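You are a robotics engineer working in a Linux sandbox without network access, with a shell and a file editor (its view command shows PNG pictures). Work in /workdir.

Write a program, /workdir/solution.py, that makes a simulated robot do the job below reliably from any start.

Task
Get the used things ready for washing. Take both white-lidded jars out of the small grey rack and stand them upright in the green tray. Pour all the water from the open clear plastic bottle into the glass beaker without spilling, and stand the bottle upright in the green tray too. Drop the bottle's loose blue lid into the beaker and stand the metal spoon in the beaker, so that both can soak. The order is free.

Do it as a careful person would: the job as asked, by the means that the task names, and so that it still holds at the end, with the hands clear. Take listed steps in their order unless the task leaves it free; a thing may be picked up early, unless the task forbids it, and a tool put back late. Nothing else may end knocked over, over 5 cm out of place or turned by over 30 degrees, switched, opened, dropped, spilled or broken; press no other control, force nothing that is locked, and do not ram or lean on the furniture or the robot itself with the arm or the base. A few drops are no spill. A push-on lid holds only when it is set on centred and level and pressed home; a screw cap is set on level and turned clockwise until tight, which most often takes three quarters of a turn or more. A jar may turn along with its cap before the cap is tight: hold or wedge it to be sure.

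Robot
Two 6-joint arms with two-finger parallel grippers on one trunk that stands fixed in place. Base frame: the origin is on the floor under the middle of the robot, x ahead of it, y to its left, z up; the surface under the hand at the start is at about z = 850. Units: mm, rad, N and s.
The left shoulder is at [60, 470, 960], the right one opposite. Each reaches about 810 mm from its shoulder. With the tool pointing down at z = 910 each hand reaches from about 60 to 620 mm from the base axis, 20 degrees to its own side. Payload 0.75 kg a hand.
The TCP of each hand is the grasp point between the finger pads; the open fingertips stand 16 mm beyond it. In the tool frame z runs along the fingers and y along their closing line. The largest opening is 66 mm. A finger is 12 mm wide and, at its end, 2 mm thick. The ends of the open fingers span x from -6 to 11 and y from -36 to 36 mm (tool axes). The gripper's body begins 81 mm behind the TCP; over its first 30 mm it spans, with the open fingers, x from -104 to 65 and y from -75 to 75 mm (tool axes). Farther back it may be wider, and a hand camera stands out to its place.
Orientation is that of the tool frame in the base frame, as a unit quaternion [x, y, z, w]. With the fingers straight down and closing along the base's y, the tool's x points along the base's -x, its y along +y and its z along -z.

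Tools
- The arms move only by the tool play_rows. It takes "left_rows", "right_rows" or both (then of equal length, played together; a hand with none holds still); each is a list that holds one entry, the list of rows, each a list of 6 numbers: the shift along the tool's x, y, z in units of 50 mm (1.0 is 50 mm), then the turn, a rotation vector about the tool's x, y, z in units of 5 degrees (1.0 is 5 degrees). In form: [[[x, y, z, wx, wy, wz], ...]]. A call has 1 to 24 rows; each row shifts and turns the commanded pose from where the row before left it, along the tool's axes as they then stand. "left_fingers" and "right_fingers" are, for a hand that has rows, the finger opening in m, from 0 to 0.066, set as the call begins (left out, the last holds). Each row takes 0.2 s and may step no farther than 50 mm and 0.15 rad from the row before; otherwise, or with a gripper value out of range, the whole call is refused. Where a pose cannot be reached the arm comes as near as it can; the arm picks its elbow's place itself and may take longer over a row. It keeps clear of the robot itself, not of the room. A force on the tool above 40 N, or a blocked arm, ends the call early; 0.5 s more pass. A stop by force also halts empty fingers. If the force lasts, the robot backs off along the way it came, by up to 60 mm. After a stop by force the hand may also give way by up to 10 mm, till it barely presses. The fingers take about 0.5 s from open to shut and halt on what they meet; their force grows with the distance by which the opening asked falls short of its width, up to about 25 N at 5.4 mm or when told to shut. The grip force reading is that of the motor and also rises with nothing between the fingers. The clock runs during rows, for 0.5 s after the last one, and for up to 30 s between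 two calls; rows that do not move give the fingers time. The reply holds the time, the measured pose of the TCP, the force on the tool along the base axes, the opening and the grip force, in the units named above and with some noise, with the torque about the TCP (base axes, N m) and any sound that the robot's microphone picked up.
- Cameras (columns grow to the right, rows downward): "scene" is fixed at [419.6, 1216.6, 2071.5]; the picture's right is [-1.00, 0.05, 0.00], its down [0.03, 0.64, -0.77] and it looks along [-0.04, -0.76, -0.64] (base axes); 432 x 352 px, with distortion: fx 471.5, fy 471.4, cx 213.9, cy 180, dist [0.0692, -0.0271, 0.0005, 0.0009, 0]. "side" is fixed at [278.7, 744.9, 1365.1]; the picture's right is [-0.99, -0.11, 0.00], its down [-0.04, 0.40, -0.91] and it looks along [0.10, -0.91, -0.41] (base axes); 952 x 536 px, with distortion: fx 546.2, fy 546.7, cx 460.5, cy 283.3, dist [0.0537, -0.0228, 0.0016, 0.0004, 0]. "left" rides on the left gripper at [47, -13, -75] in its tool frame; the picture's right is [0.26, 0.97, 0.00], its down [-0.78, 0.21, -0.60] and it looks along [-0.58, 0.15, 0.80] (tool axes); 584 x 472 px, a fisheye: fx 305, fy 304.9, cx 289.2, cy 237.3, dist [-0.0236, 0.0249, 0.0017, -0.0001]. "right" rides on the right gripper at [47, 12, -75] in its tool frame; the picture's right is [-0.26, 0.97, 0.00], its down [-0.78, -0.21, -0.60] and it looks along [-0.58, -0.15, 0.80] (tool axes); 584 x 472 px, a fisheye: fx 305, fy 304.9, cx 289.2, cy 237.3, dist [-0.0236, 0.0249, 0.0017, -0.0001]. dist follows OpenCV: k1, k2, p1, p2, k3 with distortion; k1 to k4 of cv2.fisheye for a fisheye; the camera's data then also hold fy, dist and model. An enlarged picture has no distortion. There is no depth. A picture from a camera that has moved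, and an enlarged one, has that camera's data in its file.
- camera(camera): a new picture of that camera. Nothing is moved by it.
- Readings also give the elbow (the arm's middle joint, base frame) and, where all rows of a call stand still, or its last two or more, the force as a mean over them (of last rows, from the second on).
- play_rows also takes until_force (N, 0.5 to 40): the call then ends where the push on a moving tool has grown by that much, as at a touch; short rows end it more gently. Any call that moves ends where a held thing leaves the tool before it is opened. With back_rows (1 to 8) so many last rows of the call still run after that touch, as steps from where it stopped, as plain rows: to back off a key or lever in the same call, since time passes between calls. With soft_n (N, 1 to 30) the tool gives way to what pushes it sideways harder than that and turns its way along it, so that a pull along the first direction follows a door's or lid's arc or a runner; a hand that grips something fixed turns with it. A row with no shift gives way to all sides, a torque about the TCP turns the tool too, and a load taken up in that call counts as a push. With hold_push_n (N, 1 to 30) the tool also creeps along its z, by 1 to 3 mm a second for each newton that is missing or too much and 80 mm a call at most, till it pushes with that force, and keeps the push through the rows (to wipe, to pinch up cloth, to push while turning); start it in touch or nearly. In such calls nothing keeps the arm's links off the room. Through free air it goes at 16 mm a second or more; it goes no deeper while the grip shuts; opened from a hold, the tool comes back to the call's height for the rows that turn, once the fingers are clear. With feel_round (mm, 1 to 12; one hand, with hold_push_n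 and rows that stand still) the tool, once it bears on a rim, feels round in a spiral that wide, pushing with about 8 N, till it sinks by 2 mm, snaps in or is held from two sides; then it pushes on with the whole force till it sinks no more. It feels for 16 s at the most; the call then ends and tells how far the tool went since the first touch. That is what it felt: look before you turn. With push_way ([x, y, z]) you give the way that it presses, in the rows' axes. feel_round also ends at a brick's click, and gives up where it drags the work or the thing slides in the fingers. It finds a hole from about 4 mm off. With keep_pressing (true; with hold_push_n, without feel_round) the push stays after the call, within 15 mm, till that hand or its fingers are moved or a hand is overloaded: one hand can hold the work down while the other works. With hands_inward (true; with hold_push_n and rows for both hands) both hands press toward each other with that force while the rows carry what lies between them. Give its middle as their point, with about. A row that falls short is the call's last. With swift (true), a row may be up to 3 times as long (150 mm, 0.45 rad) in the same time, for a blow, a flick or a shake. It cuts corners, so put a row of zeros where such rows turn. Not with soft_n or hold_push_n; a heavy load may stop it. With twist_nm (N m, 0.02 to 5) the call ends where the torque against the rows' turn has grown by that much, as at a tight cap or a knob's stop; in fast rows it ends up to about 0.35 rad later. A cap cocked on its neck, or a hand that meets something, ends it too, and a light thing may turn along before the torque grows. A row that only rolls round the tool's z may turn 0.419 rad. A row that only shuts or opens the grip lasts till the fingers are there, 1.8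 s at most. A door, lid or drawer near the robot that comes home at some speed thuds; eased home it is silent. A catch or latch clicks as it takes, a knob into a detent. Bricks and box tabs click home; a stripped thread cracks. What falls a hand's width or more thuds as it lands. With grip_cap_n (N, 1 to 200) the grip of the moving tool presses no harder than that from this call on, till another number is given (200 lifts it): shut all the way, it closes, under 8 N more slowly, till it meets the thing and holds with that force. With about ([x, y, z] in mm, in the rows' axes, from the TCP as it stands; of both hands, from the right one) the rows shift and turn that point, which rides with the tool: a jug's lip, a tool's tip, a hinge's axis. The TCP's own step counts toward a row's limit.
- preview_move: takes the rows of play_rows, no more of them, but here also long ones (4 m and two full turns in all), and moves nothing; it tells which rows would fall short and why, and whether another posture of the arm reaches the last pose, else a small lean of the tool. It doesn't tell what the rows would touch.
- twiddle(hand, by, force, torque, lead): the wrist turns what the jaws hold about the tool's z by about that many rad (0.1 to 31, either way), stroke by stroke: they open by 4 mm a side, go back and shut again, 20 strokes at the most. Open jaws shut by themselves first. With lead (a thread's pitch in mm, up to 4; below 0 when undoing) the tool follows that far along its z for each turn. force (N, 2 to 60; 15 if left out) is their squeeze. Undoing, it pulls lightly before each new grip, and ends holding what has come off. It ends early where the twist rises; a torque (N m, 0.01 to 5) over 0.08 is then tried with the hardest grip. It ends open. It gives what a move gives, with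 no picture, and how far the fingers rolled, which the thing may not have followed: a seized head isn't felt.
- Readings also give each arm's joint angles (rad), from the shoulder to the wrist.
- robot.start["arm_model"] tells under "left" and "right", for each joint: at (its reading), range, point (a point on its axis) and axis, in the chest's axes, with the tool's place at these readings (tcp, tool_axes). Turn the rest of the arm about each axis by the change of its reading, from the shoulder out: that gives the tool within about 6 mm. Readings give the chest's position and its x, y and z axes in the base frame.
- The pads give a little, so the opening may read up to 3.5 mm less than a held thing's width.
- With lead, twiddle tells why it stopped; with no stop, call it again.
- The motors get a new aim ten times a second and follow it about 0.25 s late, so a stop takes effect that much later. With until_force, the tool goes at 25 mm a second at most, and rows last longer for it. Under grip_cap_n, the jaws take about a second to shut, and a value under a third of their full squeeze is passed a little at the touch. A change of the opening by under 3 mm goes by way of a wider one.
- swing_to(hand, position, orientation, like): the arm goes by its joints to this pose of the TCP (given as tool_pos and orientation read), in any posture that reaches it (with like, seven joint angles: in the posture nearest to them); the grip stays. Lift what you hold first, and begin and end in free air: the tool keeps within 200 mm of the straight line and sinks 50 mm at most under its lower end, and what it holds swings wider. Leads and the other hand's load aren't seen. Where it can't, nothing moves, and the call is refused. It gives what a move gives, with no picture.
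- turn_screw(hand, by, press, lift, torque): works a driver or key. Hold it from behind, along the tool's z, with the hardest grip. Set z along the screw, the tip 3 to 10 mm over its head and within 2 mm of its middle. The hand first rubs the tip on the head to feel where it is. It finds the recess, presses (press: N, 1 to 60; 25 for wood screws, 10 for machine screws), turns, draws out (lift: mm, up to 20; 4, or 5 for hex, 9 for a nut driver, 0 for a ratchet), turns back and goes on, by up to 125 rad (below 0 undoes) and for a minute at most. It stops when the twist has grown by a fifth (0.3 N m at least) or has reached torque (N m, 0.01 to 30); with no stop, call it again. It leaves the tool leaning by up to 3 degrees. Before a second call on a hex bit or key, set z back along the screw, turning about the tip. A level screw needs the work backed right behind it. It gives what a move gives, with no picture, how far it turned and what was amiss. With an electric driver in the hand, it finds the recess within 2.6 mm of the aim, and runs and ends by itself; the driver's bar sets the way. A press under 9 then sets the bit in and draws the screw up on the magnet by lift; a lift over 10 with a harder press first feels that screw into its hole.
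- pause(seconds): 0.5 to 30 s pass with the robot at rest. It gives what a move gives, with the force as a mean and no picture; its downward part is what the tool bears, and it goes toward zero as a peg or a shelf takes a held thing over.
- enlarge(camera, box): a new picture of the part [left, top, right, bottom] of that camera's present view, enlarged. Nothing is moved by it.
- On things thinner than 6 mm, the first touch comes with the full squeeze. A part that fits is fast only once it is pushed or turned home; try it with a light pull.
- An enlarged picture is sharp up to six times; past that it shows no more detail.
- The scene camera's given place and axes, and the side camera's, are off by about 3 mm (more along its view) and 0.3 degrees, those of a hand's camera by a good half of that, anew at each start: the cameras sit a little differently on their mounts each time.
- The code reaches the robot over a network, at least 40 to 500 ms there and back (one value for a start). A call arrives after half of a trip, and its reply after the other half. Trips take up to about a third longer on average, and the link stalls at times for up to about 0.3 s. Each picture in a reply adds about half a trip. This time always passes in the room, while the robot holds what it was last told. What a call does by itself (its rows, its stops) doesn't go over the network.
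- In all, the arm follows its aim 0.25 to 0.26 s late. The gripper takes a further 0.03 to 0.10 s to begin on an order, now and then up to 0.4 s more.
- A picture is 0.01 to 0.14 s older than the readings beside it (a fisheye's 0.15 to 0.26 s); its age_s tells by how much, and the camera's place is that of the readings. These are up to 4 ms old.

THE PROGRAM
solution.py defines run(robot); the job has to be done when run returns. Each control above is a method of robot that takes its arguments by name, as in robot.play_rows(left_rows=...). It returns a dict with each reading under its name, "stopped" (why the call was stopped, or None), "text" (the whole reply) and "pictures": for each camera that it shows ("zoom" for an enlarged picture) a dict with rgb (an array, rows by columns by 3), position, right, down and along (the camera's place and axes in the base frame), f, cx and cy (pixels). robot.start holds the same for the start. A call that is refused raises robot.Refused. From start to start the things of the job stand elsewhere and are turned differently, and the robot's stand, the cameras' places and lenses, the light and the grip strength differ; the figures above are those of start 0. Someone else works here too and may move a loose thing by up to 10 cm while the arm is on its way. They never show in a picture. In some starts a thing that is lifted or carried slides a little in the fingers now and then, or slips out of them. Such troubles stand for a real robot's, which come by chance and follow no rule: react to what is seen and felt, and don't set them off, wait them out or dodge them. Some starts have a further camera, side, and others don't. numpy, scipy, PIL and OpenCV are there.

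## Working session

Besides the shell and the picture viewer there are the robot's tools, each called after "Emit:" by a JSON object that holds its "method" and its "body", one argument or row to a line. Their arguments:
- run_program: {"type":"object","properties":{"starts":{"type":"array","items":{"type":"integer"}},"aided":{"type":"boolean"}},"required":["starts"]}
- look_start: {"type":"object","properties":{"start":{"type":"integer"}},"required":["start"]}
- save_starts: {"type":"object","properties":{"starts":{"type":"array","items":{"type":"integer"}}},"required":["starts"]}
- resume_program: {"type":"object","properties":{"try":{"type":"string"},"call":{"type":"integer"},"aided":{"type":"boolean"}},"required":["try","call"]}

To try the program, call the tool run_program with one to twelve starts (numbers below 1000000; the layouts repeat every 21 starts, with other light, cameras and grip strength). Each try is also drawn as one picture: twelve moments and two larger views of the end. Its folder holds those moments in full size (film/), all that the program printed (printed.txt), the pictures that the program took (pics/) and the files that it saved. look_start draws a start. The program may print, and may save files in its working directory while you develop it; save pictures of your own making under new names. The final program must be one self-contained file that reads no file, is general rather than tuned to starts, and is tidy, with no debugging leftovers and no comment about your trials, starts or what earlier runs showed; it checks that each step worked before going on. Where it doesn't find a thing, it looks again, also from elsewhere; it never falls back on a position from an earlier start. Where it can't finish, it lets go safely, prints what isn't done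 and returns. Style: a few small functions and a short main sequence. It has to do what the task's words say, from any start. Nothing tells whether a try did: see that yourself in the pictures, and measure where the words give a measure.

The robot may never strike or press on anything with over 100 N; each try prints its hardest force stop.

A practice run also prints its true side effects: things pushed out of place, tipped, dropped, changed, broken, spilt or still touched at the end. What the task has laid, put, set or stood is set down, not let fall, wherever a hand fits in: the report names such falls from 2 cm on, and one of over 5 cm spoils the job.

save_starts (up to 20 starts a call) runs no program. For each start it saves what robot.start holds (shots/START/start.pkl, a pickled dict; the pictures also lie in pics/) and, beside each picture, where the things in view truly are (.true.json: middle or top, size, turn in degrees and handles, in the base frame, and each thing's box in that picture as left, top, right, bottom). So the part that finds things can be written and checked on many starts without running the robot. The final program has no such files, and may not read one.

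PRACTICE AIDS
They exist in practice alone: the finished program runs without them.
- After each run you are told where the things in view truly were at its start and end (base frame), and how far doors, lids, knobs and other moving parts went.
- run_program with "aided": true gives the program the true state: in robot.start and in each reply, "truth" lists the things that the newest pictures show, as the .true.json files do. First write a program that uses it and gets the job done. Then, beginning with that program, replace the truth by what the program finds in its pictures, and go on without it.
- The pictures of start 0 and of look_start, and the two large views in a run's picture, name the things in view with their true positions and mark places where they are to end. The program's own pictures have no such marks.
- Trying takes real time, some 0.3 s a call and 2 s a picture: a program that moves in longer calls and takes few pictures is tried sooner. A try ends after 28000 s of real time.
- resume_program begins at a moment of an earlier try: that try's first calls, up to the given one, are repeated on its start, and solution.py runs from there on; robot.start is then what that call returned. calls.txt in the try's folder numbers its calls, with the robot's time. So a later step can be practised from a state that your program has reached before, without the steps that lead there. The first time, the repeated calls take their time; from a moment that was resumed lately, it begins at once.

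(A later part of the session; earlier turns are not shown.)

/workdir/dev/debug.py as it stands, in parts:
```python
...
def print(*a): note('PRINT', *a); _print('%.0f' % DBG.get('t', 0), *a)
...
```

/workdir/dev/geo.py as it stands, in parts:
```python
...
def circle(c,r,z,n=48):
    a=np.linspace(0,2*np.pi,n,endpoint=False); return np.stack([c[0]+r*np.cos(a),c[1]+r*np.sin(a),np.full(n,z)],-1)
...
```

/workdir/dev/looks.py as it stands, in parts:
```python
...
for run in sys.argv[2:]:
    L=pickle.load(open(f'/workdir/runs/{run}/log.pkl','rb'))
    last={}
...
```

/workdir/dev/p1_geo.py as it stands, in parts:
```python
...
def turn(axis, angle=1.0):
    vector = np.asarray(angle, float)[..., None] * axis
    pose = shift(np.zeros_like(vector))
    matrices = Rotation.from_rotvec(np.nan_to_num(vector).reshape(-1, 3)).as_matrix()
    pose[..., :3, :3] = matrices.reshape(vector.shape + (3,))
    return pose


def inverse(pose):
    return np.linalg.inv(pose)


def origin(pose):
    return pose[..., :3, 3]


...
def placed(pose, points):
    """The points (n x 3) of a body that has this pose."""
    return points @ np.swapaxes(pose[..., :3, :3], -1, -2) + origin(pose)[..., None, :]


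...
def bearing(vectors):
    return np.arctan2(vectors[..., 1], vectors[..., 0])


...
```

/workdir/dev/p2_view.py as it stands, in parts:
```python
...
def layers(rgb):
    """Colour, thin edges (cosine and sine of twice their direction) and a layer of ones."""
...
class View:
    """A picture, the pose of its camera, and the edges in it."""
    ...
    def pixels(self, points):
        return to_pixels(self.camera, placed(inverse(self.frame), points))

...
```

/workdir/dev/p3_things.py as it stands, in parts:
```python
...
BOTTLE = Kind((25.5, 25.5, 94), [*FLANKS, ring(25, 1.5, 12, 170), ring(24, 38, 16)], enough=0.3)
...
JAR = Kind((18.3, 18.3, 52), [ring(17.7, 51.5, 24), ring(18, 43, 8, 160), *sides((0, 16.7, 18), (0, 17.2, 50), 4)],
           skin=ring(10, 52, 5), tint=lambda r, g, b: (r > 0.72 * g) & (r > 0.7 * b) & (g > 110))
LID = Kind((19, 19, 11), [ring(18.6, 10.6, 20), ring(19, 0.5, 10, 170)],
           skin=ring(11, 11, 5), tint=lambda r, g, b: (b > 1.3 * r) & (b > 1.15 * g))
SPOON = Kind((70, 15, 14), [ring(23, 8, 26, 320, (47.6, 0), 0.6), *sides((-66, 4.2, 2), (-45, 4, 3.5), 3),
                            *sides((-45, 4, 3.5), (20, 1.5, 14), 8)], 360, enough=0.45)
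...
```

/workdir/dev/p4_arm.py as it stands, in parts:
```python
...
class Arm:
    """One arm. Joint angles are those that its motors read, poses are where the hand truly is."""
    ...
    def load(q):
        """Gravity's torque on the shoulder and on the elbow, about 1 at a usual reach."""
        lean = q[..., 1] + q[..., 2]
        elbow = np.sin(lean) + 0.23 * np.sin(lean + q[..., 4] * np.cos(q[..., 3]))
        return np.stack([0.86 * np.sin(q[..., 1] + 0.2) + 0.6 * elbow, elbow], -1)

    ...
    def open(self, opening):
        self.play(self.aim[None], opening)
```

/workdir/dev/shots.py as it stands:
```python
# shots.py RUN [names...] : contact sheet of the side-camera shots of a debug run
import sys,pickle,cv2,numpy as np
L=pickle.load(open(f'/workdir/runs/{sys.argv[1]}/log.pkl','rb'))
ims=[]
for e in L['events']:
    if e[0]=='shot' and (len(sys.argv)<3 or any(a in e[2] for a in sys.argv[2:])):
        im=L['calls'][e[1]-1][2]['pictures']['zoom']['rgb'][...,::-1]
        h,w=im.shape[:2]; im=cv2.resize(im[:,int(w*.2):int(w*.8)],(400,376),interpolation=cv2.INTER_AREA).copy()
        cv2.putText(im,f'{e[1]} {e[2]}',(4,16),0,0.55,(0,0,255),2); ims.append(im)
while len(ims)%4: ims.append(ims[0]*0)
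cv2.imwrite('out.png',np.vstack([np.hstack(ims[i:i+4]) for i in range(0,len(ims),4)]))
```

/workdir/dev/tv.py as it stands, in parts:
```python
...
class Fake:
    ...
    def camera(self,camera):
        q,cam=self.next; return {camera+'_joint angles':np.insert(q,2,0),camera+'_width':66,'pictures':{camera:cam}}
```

```bash
cd /workdir/runs; for r in 010_start*; do echo "== $r"; grep -h -e 'in hand' -e 'TRUE' -e STOP -e SOUND -e 'spoon call' $r/trace.txt | grep -v -e 'moved call [0-9]* water bottle lid' -e ' dip ' | sed -e 's/ q \[.*//' -e 's/  */ /g' | cut -c1-150; done | head -150
```

```text
== 010_start10
 64.7 in hand bottle call 27 [-0.4 1.5 -1.1] tilt off -1 w 48.7 z 938.0
 86.4 in hand bottle call 35 [-3.4 -2.9 0.9] tilt off -2 w 48.2 z 992.0
 98.4 in hand bottle call 39 [ 0.5 -1.9 0.4] tilt off -2 w 48.2 z 979.0
102.0 in hand bottle call 40 [ 2. 1.5 -3. ] tilt off 1 w 48.2 z 1009.0
114.2 in hand bottle call 43 [-2. 0.1 -0.7] tilt off -3 w 48.2 z 924.0
175.6 in hand first jar call 71 [-1. -1.6 2. ] tilt off 0 w 33.0 z 917.0
180.1 in hand first jar call 72 [ 1.9 -4.8 -1.8] tilt off -0 w 33.0 z 1003.0
186.6 in hand first jar call 75 [ 0.1 -1. -2. ] tilt off 0 w 33.0 z 913.0
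188.6 TRUE moved call 76 slurry jar [585. 57. 913.] -> [587. 54. 878.] tilt 1
207.7 in hand second jar call 90 [ 1.7 -1.5 -1. ] tilt off 0 w 33.0 z 920.0
255.3 in hand lid call 114 [ 1. 1.1 -2. ] tilt off 1 w 37.0 z 898.0
280.8 reach spoon call 129 at [ 277.4 -330.6 865.1] miss [1.5 0.5 2. ] rot 0.8 w 35.6 F [1.2, -1.3, 11.3]
282.7 grasp spoon call 131 at [ 277.4 -330.6 865.1] miss [-0.7 1.3 1.7] rot 0.4 w 8.1 F [-2.5, -0.4, 8.4]
284.9 TRUE moved call 133 powder spoon [ 294. -275. 857.] -> [ 296. -277. 901.] tilt 4
284.9 in hand spoon call 133 [-1.1 0.6 0.3] tilt off 4 w 8.1 z 901.0
== 010_start11
 73.5 in hand bottle call 38 [-1.6 -2.3 -1.2] tilt off -1 w 49.6 z 941.0
 78.6 in hand bottle call 39 [-2.2 4.6 0.2] tilt off -2 w 49.6 z 956.0
 86.5 in hand bottle call 42 [ 3.4 -1. -3.9] tilt off 0 w 49.6 z 1159.0
 92.1 in hand bottle call 43 [ 4. -6.9 5.8] tilt off -1 w 49.6 z 1211.0
106.8 in hand bottle call 55 [3.6 1.9 2.7] tilt off -1 w 49.6 z 1090.0
112.5 in hand bottle call 56 [-2.2 2.2 2. ] tilt off 0 w 49.6 z 1011.0
148.3 in hand bottle call 65 [1.6 1.7 0.6] tilt off -1 w 49.2 z 1025.0
159.8 in hand bottle call 69 [-6. -1.8 -0.4] tilt off 0 w 49.2 z 943.0
187.9 in hand first jar call 84 [-1.2 1.6 -1.7] tilt off -0 w 32.9 z 923.0
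226.1 in hand second jar call 104 [ 0. 0.7 -2.8] tilt off -0 w 33.1 z 925.0
243.2 TRUE moved call 110 slurry jar [ 540. -225. 922.] -> [ 537. -224. 878.] tilt 1
268.5 in hand lid call 125 [-1.5 1.9 0.8] tilt off 1 w 36.9 z 900.0
329.3 reach spoon call 156 at [ 464.6 -448.5 864. ] miss [-0. -0.2 1.1] rot 0.5 w 35.9 F [4.5, -0.4, 6.3]
331.6 TRUE moved call 158 powder spoon [ 419. -456. 857.] -> [ 418. -447. 857.] tilt 6
331.6 grasp spoon call 158 at [ 464.6 -448.5 864. ] miss [-0.1 0.9 1.1] rot 0.4 w 7.6 F [-1.1, 0.1, 5.2]
334.4 in hand spoon call 160 [ 0. -1.4 -1.8] tilt off 6 w 7.6 z 900.0
338.7 in hand spoon call 161 [ 1.7 -0.1 -1. ] tilt off 0 w 7.6 z 1033.0
== 010_start4
 62.0 in hand bottle call 28 [-4.3 0.3 -3.7] tilt off -1 w 49.8 z 944.0
 67.2 in hand bottle call 29 [-2.7 -0.7 0. ] tilt off -1 w 49.8 z 1005.0
112.9 TRUE moved call 46 rinse water bottle [582. -24. 939.] -> [580. -19. 901.] tilt 0
161.6 in hand first jar call 70 [ 2.1 -1.8 -1.2] tilt off 1 w 32.7 z 926.0
173.2 TRUE moved call 75 slurry jar [628. 53. 912.] -> [632. 55. 879.] tilt 2
195.6 in hand second jar call 90 [ 0.7 -2. -0.2] tilt off 1 w 33.8 z 922.0
226.8 in hand lid call 110 [ 0.4 -1. -0.2] tilt off 0 w 36.9 z 897.0
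271.8 reach spoon call 129 at [ 276.1 -143.9 864. ] miss [-2.5 2.6 2.7] rot 0.5 w 35.7 F [3.6, 3.9, 18.0]
273.7 TRUE moved call 131 powder spoon [ 301. -184. 857.] -> [ 289. -188. 857.] tilt 4
273.7 grasp spoon call 131 at [ 276.1 -143.9 864. ] miss [-2.2 3. 3.1] rot 0.6 w 8.0 F [-0.2, -0.5, 10.3]
275.9 TRUE moved call 133 powder spoon [ 289. -188. 857.] -> [ 290. -191. 899.] tilt 4
275.9 in hand spoon call 133 [3.4 2.7 0.8] tilt off 4 w 8.0 z 899.0
285.9 in hand spoon call 137 [ 2.4 0. -3.4] tilt off -1 w 8.0 z 1038.0
== 010_start5
 69.2 in hand bottle call 27 [-1.6 -0.3 -2. ] tilt off -0 w 49.0 z 938.0
 79.8 in hand bottle call 31 [ 6.5 -2.3 4.7] tilt off 6 w 49.0 z 1002.0
 84.2 in hand bottle call 32 [ 4. -1.6 3.5] tilt off -5 w 49.0 z 976.0
104.1 TRUE moved call 39 lab beaker [443. -50. 897.] -> [446. -53. 897.] tilt 0
104.1 in hand bottle call 39 [ 7.3 -2.2 4.8] tilt off 7 w 48.6 z 1002.0
111.9 in hand bottle call 40 [ 6.7 -0.9 2.8] tilt off -2 w 48.6 z 1019.0
122.6 in hand bottle call 44 [ 7.6 -1.7 2.7] tilt off 6 w 48.6 z 1034.0
128.9 TRUE moved call 49 rinse water bottle [619. 6. 903.] -> [621. 10. 901.] tilt 0
183.3 in hand first jar call 72 [-1.7 1.7 -4.1] tilt off 0 w 32.8 z 925.0
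192.2 in hand first jar call 76 [-1.9 -4.9 -7.5] tilt off -0 w 32.8 z 923.0
212.8 in hand second jar call 91 [0.1 0.7 1.2] tilt off -0 w 35.3 z 921.0
220.6 in hand second jar call 95 [ 2.2 -3.6 1.1] tilt off 1 w 35.3 z 914.0
259.3 in hand lid call 115 [-1.6 1.1 1.3] tilt off 0 w 36.7 z 897.0
284.2 reach spoon call 130 at [ 355.9 -279.5 865.1] miss [2.3 0.7 3. ] rot 0.8 w 35.6 F [-0.9, 1.2, 9.0]
286.4 TRUE moved call 132 powder spoon [ 399. -274. 857.] -> [ 400. -277. 857.] tilt 0
286.4 grasp spoon call 132 at [ 355.9 -279.5 865.1] miss [ 2.2 -0.9 3.2] rot 0.5 w 8.3 F [3.4, -0.9, 9.3]
288.6 TRUE moved call 134 powder spoon [ 400. -277. 857.] -> [ 398. -274. 897.] tilt 1
288.6 in hand spoon call 134 [1.3 0.6 1.1] tilt off 1 w 8.3 z 897.0
== 010_start6
 66.2 in hand bottle call 26 [ 1. 0.4 -1.2] tilt off -1 w 48.6 z 930.0
182.1 in hand first jar call 71 [-1.7 1.1 -2.4] tilt off -0 w 33.1 z 924.0
191.9 in hand first jar call 75 [-2.8 -2.9 -4.8] tilt off -1 w 33.1 z 923.0
215.4 in hand second jar call 90 [ 2. -0.6 1.2] tilt off 1 w 35.3 z 919.0
225.8 TRUE moved call 95 slurry jar [575. 55. 914.] -> [579. 53. 878.] tilt 1
247.3 in hand lid call 110 [ 2.7 -0.6 -1.1] tilt off -0 w 37.1 z 900.0
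290.1 reach spoon call 129 at [ 302.1 -263.6 865.1] miss [-0.7 -1.2 2.5] rot 0.5 w 36.4 F [0.1, -1.3, 17.8]
292.2 grasp spoon call 131 at [ 302.1 -263.6 865.1] miss [-0.3 -1.8 2.5] rot 0.6 w 7.9 F [2.2, 1.2, 7.6]
294.6 TRUE moved call 133 powder spoon [ 338. -234. 857.] -> [ 338. -231. 900.] tilt 4
294.6 in hand spoon call 133 [-0.5 1.7 0. ] tilt off 4 w 7.9 z 900.0
== 010_start7
 61.8 in hand bottle call 30 [ 0.4 0.7 -0.4] tilt off 0 w 49.9 z 937.0
159.3 in hand first jar call 72 [ 0.6 -0. 1.5] tilt off 1 w 34.8 z 920.0
170.0 TRUE moved call 77 slurry jar [513. -34. 915.] -> [514. -37. 878.] tilt 1
207.4 in hand second jar call 95 [-0.4 -2.4 -1.4] tilt off -0 w 33.1 z 923.0
247.8 in hand lid call 117 [-1.9 -1. -0.4] tilt off -0 w 36.8 z 901.0
273.4 reach spoon call 132 at [ 405.1 -394.3 865.1] miss [-1.6 0.5 1.5] rot 0.3 w 36.0 F [1.7, -2.5, 11.5]
275.2 grasp spoon call 134 at [ 405.1 -394.3 865.1] miss [-2.2 0.8 1.6] rot 0.4 w 8.1 F [-0.8, -0.3, 8.1]
277.4 in hand spoon call 136 [-1.2 -1.7 0.1] tilt off 8 w 8.1 z 900.0
280.6 in hand spoon call 137 [-2.9 -0.9 1. ] tilt off 1 w 8.1 z 1069.0
287.6 in hand spoon call 140 [-1.5 0.5 2.4] tilt off 6 w 8.1 z 1028.0
290.6 in hand spoon call 141 [-1.2 -0.7 2.7] tilt off 1 w 8.1 z 1041.0
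== 010_start8
 68.5 in hand bottle call 29 [ 2.1 -1.6 -3.5] tilt off 0 w 49.3 z 936.0
 72.4 in hand bottle call 30 [ 1.1 3.4 -3.6] tilt off -0 w 48.6 z 953.0
 79.4 in hand bottle call 33 [-0.7 -2.2 -2.8] tilt off 1 w 48.6 z 1028.0
 90.6 in hand bottle call 37 [ 4.3 -1.9 -1. ] tilt off -0 w 48.3 z 1000.0
105.4 in hand bottle call 42 [-1.2 -1.8 -2.1] tilt off 0 w 48.3 z 1015.0
113.5 in hand bottle call 43 [ 2.3 0.5 -7.9] tilt off 0 w 46.9 z 942.0
175.5 in hand first jar call 73 [-1.1 3.1 0.3] tilt off -1 w 33.7 z 922.0
203.1 in hand second jar call 92 [-0.1 1.8 1.1] tilt off -0 w 34.3 z 919.0
213.1 TRUE moved call 97 sample jar [560. 119. 917.] -> [561. 115. 878.] tilt 0
231.2 in hand lid call 112 [ 2. 1.5 -1.8] tilt off -0 w 36.7 z 902.0
== 010_start9
 73.3 in hand bottle call 29 [-4.3 -3. -2.8] tilt off -0 w 48.8 z 936.0
 85.9 in hand bottle call 33 [ 1.7 1. -0.4] tilt off -5 w 48.8 z 1073.0
106.6 in hand bottle call 43 [-0.5 -2.6 -1.7] tilt off -1 w 48.8 z 1119.0
110.2 in hand bottle call 44 [-0.9 -2.7 -0.6] tilt off 5 w 48.8 z 1013.0
115.0 in hand bottle call 45 [-2.7 -0.8 -2.3] tilt off -3 w 48.8 z 982.0
135.9 in hand bottle call 52 [-2. -2.4 -1.3] tilt off 5 w 48.4 z 1015.0
144.9 in hand bottle call 53 [ 1.8 -1.4 -1.9] tilt off -4 w 48.4 z 1051.0
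156.7 in hand bottle call 57 [ 2.1 -1.7 -2.7] tilt off 8 w 48.4 z 934.0
161.5 TRUE moved call 61 rinse water bottle [622. 92. 904.] -> [627. 84. 901.] tilt 0
181.6 in hand first jar call 72 [ 0.8 -1.9 -1.4] tilt off -0 w 33.1 z 925.0
214.6 in hand second jar call 91 [-1.2 -0.3 -1.4] tilt off -0 w 33.1 z 924.0
247.9 in hand lid call 111 [-0.2 -1.4 -1.4] tilt off 1 w 36.7 z 902.0
315.2 reach spoon call 138 at [ 306.9 -308.1 865.1] miss [ 0.1 -0.2 0.7] rot 0.3 w 36.3 F [-1.5, 2.0, 12.3]
317.4 grasp spoon call 140 at [ 306.9 -308.1 865.1] miss [ 0.2 -1.7 0.7] rot 0.3 w 8.2 F [-1.4, -3.9, 10.8]
319.9 in hand spoon call 142 [ 0.1 2.8 -1.6] tilt off -0 w 8.2 z 899.0
331.6 in hand spoon call 146 [ 2.7 -0.7 3.1] tilt off 0 w 8.2 z 1042.0
```

```bash
cd /workdir/runs; grep -e spoon -e look 010_start8/trace.txt | head -60 | cut -c1-120 | tail -32; cd ../dev;  python3 looks.py spoon 010_start8 010_start4 010_start5 010_start6 010_start7 010_start9 010_start10 010_start11; python3 -c "
import cv2
a=cv2.imread('out.png'); print(a.shape); import numpy as np; cv2.imwrite('out.png',np.vstack([a[:440],a[-880:]]))"
```

```text
267.8 look right call 130 [ 391.4 -185.2  952.6] held None
268.9   see spoon 0.42 d198 lat 8.1 dep 9.1 
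268.9   seek spoon 0.37 d187 lat 1.6 dep -1.7 [ 348.5 -237.9  852. ]
281.1   seek spoon 0.66 d1147  [ 348.8 -234.4  852. ]
281.1 plan spoon right cost 5.8 pitch 78 h 17 flip 1
281.1 plan spoon right cost 5.8 pitch 78 h 17 flip 1
298.6 look right call 143 [ 392.  -185.6  953.2] held None
299.7   see spoon 0.42 d198 lat 3.6 dep 8.9 
299.7   seek spoon 0.37 d188 lat 1.6 dep -1.7 [ 348.3 -237.8  852. ]
312.2   seek spoon 0.66 d1147  [ 348.8 -234.4  852. ]
312.2 plan spoon right cost 5.8 pitch 78 h 17 flip 1
312.2 plan spoon right cost 5.8 pitch 78 h 17 flip 1
329.8 look right call 156 [ 392.4 -184.4  952.7] held None
330.9   see spoon 0.44 d199 lat 8.2 dep 10.1 
330.9   seek spoon 0.37 d186 lat 6.0 dep -3.2 [ 349.7 -230.2  852. ]
343.2   seek spoon 0.66 d1147  [ 348.8 -234.4  852. ]
343.2 plan spoon right cost 5.8 pitch 78 h 17 flip 1
343.2 plan spoon right cost 5.8 pitch 78 h 17 flip 1
360.2 look right call 169 [ 391.1 -182.3  953.8] held None
361.2   see spoon 0.41 d185 lat 1.4 dep -5.1 
361.2   seek spoon 0.37 d188 lat 1.6 dep -2.2 [ 350.  -235.9  852. ]
373.7   seek spoon 0.67 d1147  [ 348.8 -234.4  852. ]
373.7 plan spoon right cost 5.8 pitch 78 h 17 flip 1
373.7 plan spoon right cost 5.8 pitch 78 h 17 flip 1
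391.5 look right call 182 [ 391.1 -183.4  952.7] held None
392.6   see spoon 0.39 d202 lat 2.9 dep 11.4 
392.6   seek spoon 0.36 d188 lat 2.6 dep -2.4 [ 350.9 -235.2  852. ]
405.3   seek spoon 0.66 d1147  [ 348.8 -234.4  852. ]
405.3 plan spoon right cost 5.8 pitch 78 h 17 flip 1
405.3 plan spoon right cost 5.8 pitch 78 h 17 flip 1
423.1 look right call 195 [ 393.1 -182.   951.7] held None
424.2   see spoon 0.42 d200 lat 6.8 dep 10.1 
(2200, 1760, 3)
```

View /workdir/dev/out.png

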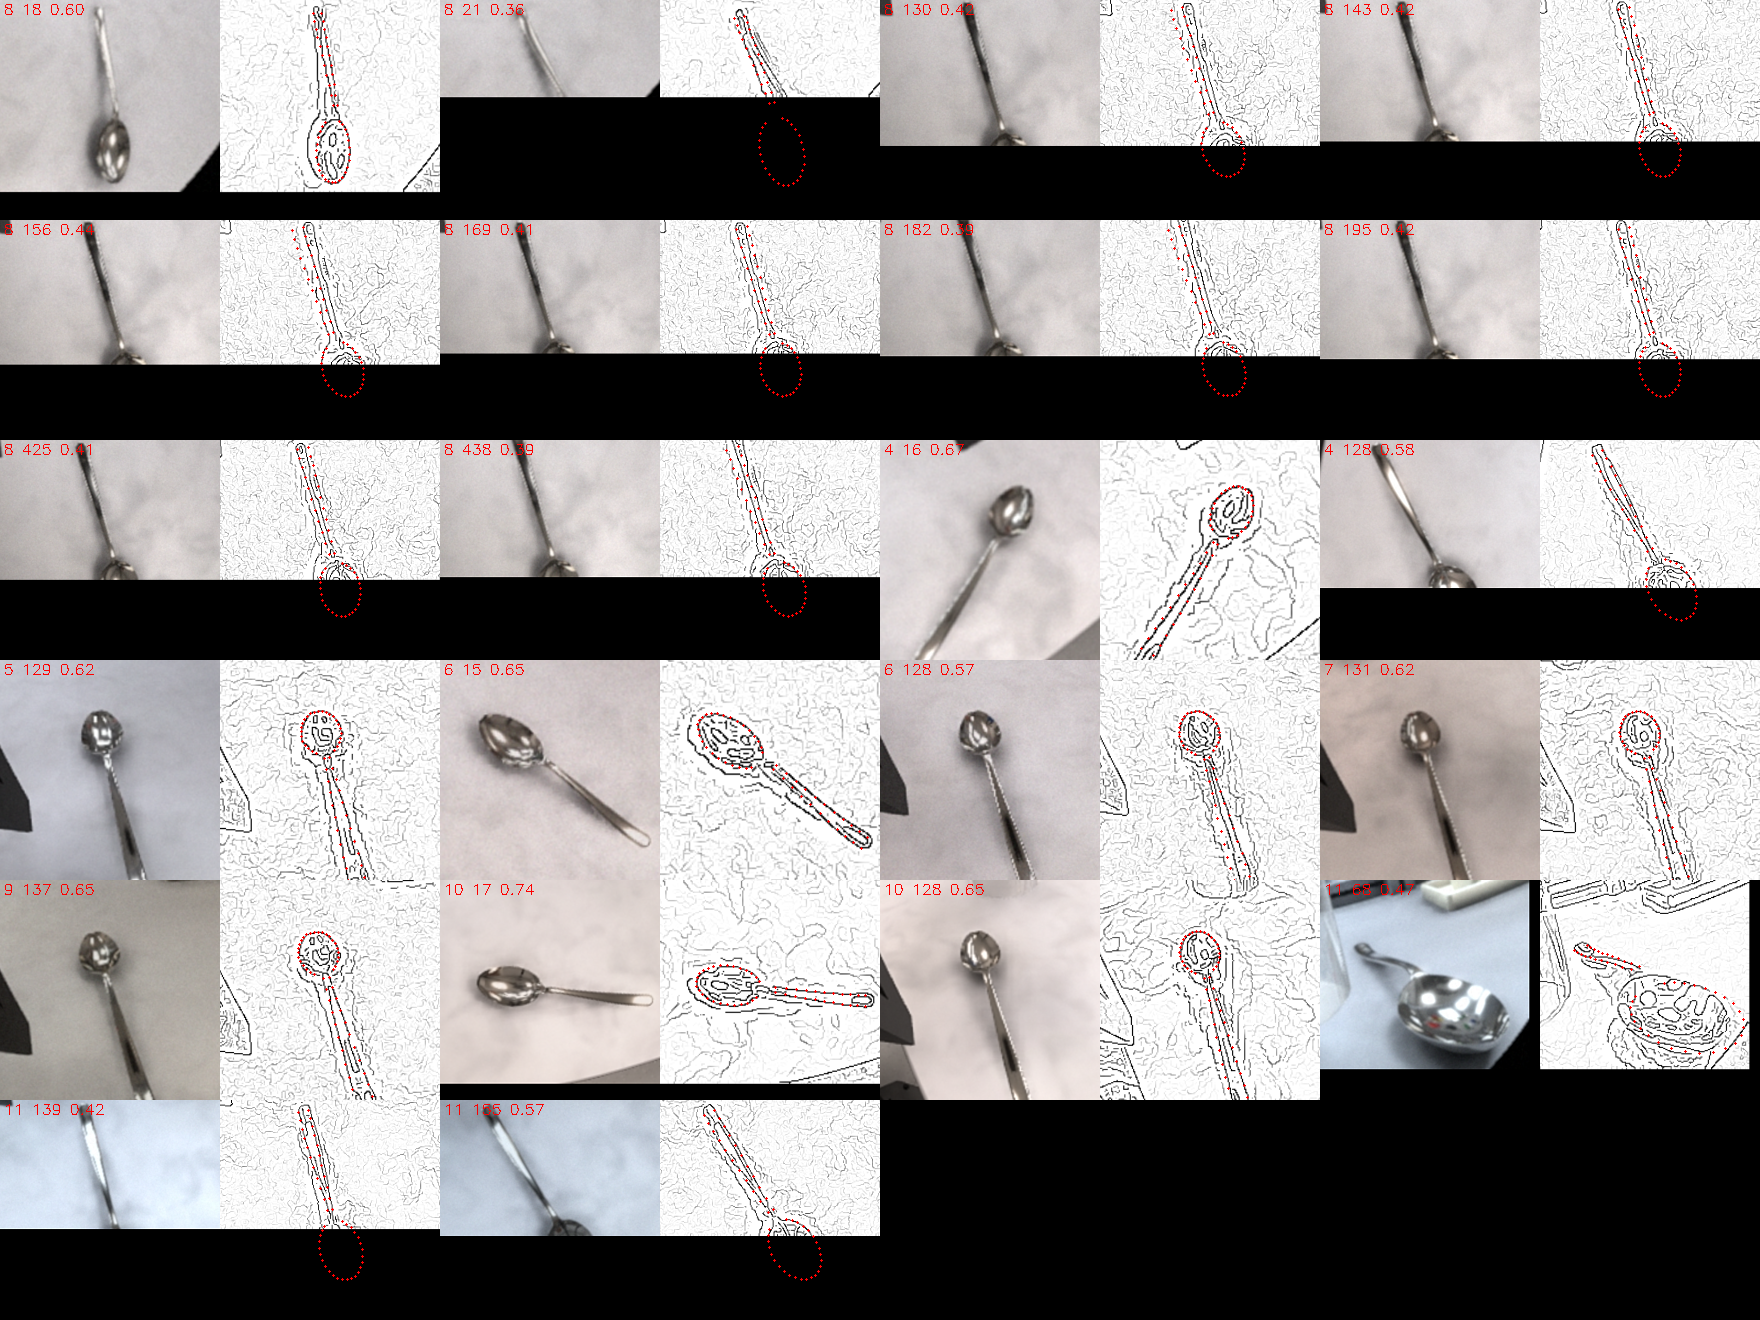

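```bash
cd /workdir/runs; sed -n '/grasp bottle/,/stand bottle/p' 010_start11/trace.txt | grep -v errors | cut -c1-170; echo; sed -n '/grasp bottle/,/stand bottle/p' 010_start9/trace.txt | grep -v -e errors -e '  see' | cut -c1-170; echo; sed -n '/grasp bottle/,/stand bottle/p' 010_start5/trace.txt | grep -v -e errors -e '  see' | cut -c1-170; sed -n '/pour bottle/,/stand bottle/p' 010_start8/trace.txt | grep -v -e errors -e '  see' | cut -c1-170; head -30 010_start11/trace.txt | grep seek
```

```text
 70.6 grasp bottle call 36 at [ 553.1 -323.7  902. ] miss [ 1.1  0.  -3. ] rot 0.6 w 49.6 F [-8.6, -2.6, 4.6] q [ 0.3  0.3  2.2  0.2 -0.7 -0.2]
 73.5      in hand bottle call 38 [-1.6 -2.3 -1.2] tilt off -1 w 49.6 z 941.0
 78.6      in hand bottle call 39 [-2.2  4.6  0.2] tilt off -2 w 49.6 z 956.0
 78.6 look right call 41 [ 362.2 -348.8  959.1] held bottle
 79.9   see beaker 0.38 d310 lat 9.7 dep -2.9 
 79.9   see lid 0.55 d450 lat 11.2 dep 27.1 
 79.9   see first jar 0.34 d520 lat 8.9 dep 30.3 
 79.9   seek beaker 0.27 d229 lat 38.5 dep -84.2 [ 354.8 -217.5  852. ]
 86.5      in hand bottle call 42 [ 3.4 -1.  -3.9] tilt off 0 w 49.6 z 1159.0
 92.1      in hand bottle call 43 [ 4.  -6.9  5.8] tilt off -1 w 49.6 z 1211.0
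 95.5   seek beaker 0.77 d1127  [ 361.1 -128.5  852. ]
106.8      in hand bottle call 55 [3.6 1.9 2.7] tilt off -1 w 49.6 z 1090.0
112.5      in hand bottle call 56 [-2.2  2.2  2. ] tilt off 0 w 49.6 z 1011.0
117.6 pour bottle call 57 at [ 397.  -167.9  984.1] miss [-2.  -0.9 -1.4] rot 0.4 w 49.6 F [12.8, 9.3, 0.0] q [ 0.7 -0.   2.1  0.1  0.4 -1.4]
129.7 pour bottle call 61 at [ 379.4 -148.4 1006.2] miss [-0.4 -1.4 -2.3] rot 0.7 w 49.2 F [-1.5, -8.1, 2.5] q [ 1.2  0.2  2.  -1.6  1.2 -0.5]
148.3      in hand bottle call 65 [1.6 1.7 0.6] tilt off -1 w 49.2 z 1025.0
152.7 look right call 68 [ 377.1 -407.9  925. ] held bottle
154.1   see tray 0.67 d390 lat 3.6 dep 5.6 
154.1   see spoon 0.47 d150 lat 0.7 dep 6.6 
154.1 tray 1.9276535930851844 [ 58.5 -23.5   4. ]
159.8      in hand bottle call 69 [-6.  -1.8 -0.4] tilt off 0 w 49.2 z 943.0
162.3 stand bottle call 70 at [ 591.4 -107.7  902. ] miss [-0.9  1.   0.9] rot 0.2 w 49.2 F [4.5, 2.0, 5.4] q [ 0.4  0.7  1.5 -1.2 -0.6  0.8]

 70.5 grasp bottle call 27 at [518.1 -69.1 902. ] miss [-1.3 -0.2 -4.3] rot 0.5 w 48.8 F [12.7, -10.3, -2.4] q [ 0.8  0.9  1.2  1.6  0.4 -1.9]
 73.3      in hand bottle call 29 [-4.3 -3.  -2.8] tilt off -0 w 48.8 z 936.0
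 78.2 look left call 32 [429.6 248.7 959.9] held bottle
 85.9      in hand bottle call 33 [ 1.7  1.  -0.4] tilt off -5 w 48.8 z 1073.0
106.6      in hand bottle call 43 [-0.5 -2.6 -1.7] tilt off -1 w 48.8 z 1119.0
110.2      in hand bottle call 44 [-0.9 -2.7 -0.6] tilt off 5 w 48.8 z 1013.0
115.0      in hand bottle call 45 [-2.7 -0.8 -2.3] tilt off -3 w 48.8 z 982.0
115.0 pour bottle call 45 at [381.1  78.  984.1] miss [-2.1  0.4 -1.5] rot 0.3 w 48.8 F [11.5, -14.2, -1.4] q [ 0.9  0.1  1.8  0.1  0.4 -1.4]
126.5 pour bottle call 49 at [ 359.7   62.5 1006.2] miss [-0.   0.3  0.5] rot 0.6 w 48.4 F [-0.1, 6.1, 3.0] q [ 1.4  0.3  1.8 -1.7  1.1 -0.4]
135.9      in hand bottle call 52 [-2.  -2.4 -1.3] tilt off 5 w 48.4 z 1015.0
144.9      in hand bottle call 53 [ 1.8 -1.4 -1.9] tilt off -4 w 48.4 z 1051.0
149.5 look left call 56 [410.5 396.3 926.5] held bottle
150.8 tray 2.0611525095051975 [58.5 23.5  4. ]
156.7      in hand bottle call 57 [ 2.1 -1.7 -2.7] tilt off 8 w 48.4 z 934.0
159.1 stand bottle call 58 at [621.3  92.  902. ] miss [ 0.8 -0.7  8.4] rot 0.6 w 48.4 F [-9.6, 5.9, 9.7] q [ 0.5  0.8  1.3 -1.5 -0.6  1.1]

 67.1 grasp bottle call 25 at [592.3 -89.9 902. ] miss [ 0.8  1.1 -1.7] rot 0.4 w 49.0 F [-10.5, -7.7, 5.1] q [ 0.5  0.7  1.5 -1.3 -0.6  1. ]
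 69.2      in hand bottle call 27 [-1.6 -0.3 -2. ] tilt off -0 w 49.0 z 938.0
 72.8 look right call 30 [ 404.8 -263.8  956.5] held bottle
 79.8      in hand bottle call 31 [ 6.5 -2.3  4.7] tilt off 6 w 49.0 z 1002.0
 84.2      in hand bottle call 32 [ 4.  -1.6  3.5] tilt off -5 w 49.0 z 976.0
 84.2 pour bottle call 32 at [413.9  -4.5 984.1] miss [ 0.8 -0.9 -1. ] rot 0.6 w 49.0 F [10.2, 18.8, -1.9] q [ 1.   0.4  1.5 -0.4  0.6  1.8]
 95.1 pour bottle call 36 at [ 431.5  -24.1 1006.2] miss [ 1.  -0.9  1.1] rot 0.7 w 48.6 F [-1.3, -0.1, 4.1] q [0.6 0.5 1.7 1.6 0.9 0.6]
104.1   TRUE moved call 39 lab beaker [443. -50. 897.] -> [446. -53. 897.] tilt 0
104.1      in hand bottle call 39 [ 7.3 -2.2  4.8] tilt off 7 w 48.6 z 1002.0
111.9      in hand bottle call 40 [ 6.7 -0.9  2.8] tilt off -2 w 48.6 z 1019.0
115.3 look right call 43 [ 428.  -176.6  925.7] held bottle
116.4 tray 4.849002153748205 [-58.5 -23.5   4. ]
122.6      in hand bottle call 44 [ 7.6 -1.7  2.7] tilt off 6 w 48.6 z 1034.0
126.8 stand bottle call 46 at [619.1  13.8 902. ] miss [ 3.   0.1 14.9] rot 1.3 w 48.6 F [-11.6, -7.7, 10.7] q [ 0.6  1.1  0.7  1.3  0.7 -1.5]
 85.1 pour bottle call 35 at [213.7 -43.1 984.1] miss [ 1.2 -0.3 -2.8] rot 0.6 w 48.6 F [0.9, 12.7, -2.7] q [ 1.3 -0.   2.  -0.3  0.4  1.6]
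 90.6      in hand bottle call 37 [ 4.3 -1.9 -1. ] tilt off -0 w 48.3 z 1000.0
 96.3 pour bottle call 39 at [ 237.8  -53.8 1006.2] miss [ 1.5 -0.3 -0.6] rot 0.8 w 48.3 F [-8.7, -5.0, 2.0] q [0.8 0.2 2.1 1.6 1.1 0.4]
105.4      in hand bottle call 42 [-1.2 -1.8 -2.1] tilt off 0 w 48.3 z 1015.0
113.5      in hand bottle call 43 [ 2.3  0.5 -7.9] tilt off 0 w 46.9 z 942.0
114.6 look right call 46 [ 520.4 -216.1  925.1] held bottle
115.7 tray 2.1125255155994056 [58.5  0.   4. ]
122.7 stand bottle call 48 at [586.4  27.8 902. ] miss [-0.4  1.7  3.7] rot 0.5 w 46.9 F [3.0, 4.1, 5.4] q [ 0.7  0.9  1.1 -1.5 -0.4  1.4]
 16.5   seek tray 0.73 d1084  [ 555.2 -158.7  852. ]
 16.5   seek rack 0.52 d1227  [420.8  91.9 852. ]
 16.5   seek beaker 0.77 d1127  [ 361.1 -128.5  852. ]
 16.5   seek lid 0.83 d1193  [321.4  -9.3 852. ]
 16.5   seek first jar 0.62 d1208  [401.3  53.3 852. ]
 16.5   seek second jar 0.45 d1255  [401.7 133.8 852. ]
 16.5   seek bottle 0.51 d1025  [ 553.8 -326.1  852. ]
 16.5   seek spoon 0.66 d1016  [ 419.2 -455.4  852. ]
 16.5   seek second jar 0.46 d1255  [401.5 133.8 852. ]
```

```bash
cd /workdir/dev; for s in 4 5 6 7 8 9 10 11; do python3 shots.py 010_start$s pour; cp out.png o$s.png; done; python3 -c "
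import cv2,numpy as np
a=[cv2.imread(f'o{s}.png')[:376,:800] for s in range(4,12)]
cv2.imwrite('out.png',np.vstack([np.hstack(a[i:i+2]) for i in range(0,8,2)]))"; rm o[0-9]*.png
```

```text
(no output)
```

View /workdir/dev/out.png

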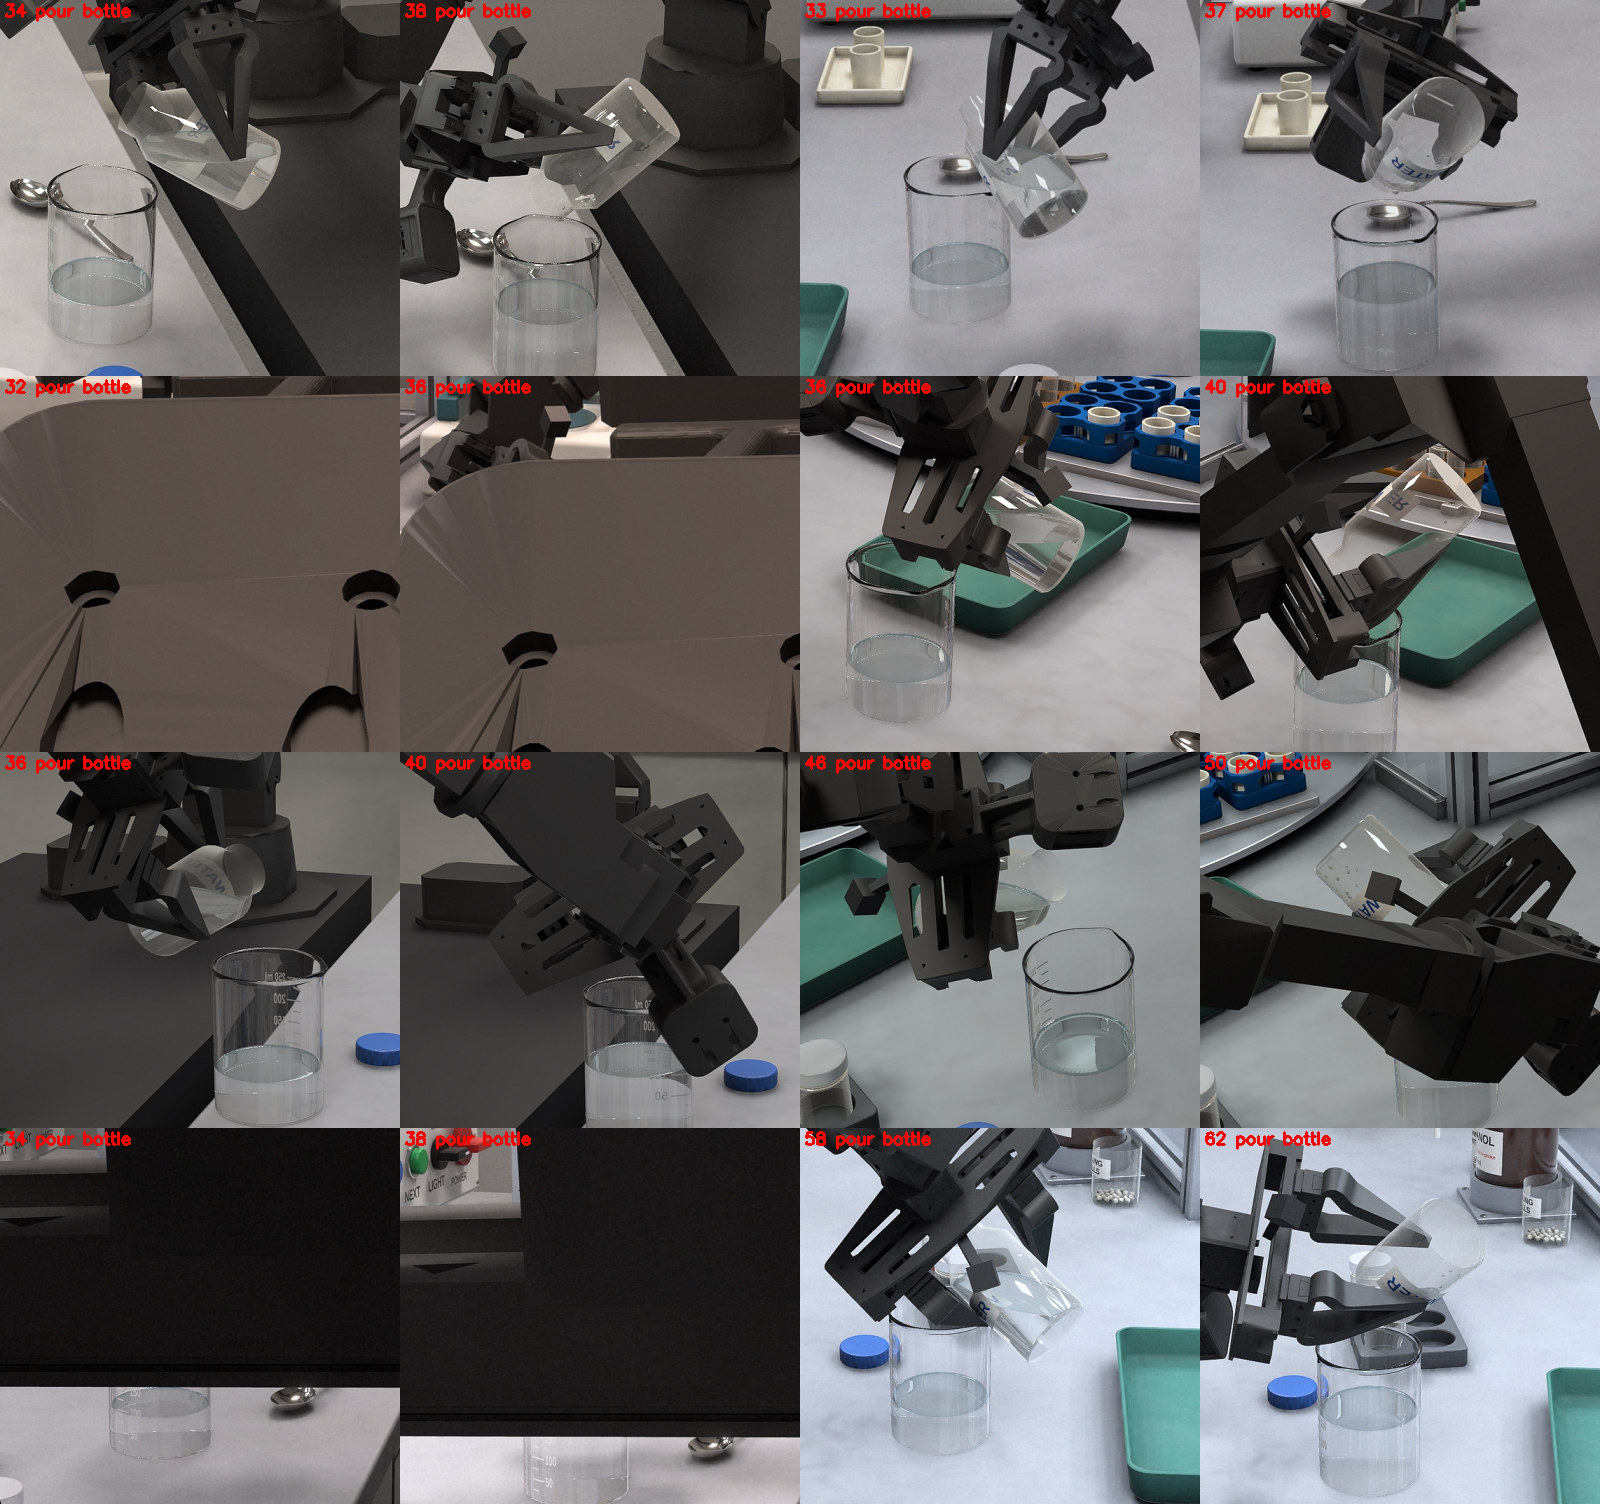

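```bash
cd /workdir/dev; cat > held.py <<'E'
import sys,pickle,cv2,numpy as np
from tv import *
ims=[]
for run in sys.argv[2:]:
    L=pickle.load(open(f'/workdir/runs/{run}/log.pkl','rb'))
    for e in L['events']:
        if e[0]=='look' and e[5] and sys.argv[1] in e[5]:
            cam=list(L['calls'][e[1]-1][2]['pictures'].values())[0]
            v=View(cam,layers(cam['rgb']))
            class R: start=L['start']
            v.frame=Arm(R,e[2]).mount
            kind={'bottle':BOTTLE,'spoon':SPOON,'lid':LID}.get(e[5],JAR)
            im=np.ascontiguousarray((255*(cam['rgb']/255.)**0.7).astype(np.uint8)[...,::-1])
            P=inverse(e[6]); 
            if not kind.headings: c=placed(e[6],origin(v.frame)[None])[0]; P=P@turn(Z,bearing(c))
            for p in v.pixels(placed(P,kind.outline[0])): cv2.circle(im,(int(p[0]),int(p[1])),1,(0,0,255),-1)
            im=np.ascontiguousarray(im[::-1,::-1]); cv2.putText(im,'%s %d'%(run[9:],e[1]),(3,14),0,0.5,(0,255,255),1); ims.append(im)
ims=ims[:9]
while len(ims)%3: ims.append(ims[0]*0)
cv2.imwrite('out.png',np.vstack([np.hstack(ims[i:i+3]) for i in range(0,len(ims),3)]))
E
python3 held.py bottle 010_start5 010_start9 010_start11 010_start4 010_start8; cp out.png o1.png; python3 held.py spoon 008_start0 010_start4 010_start5 010_start11 009_start1 010_start6
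```

```text
(no output)
```

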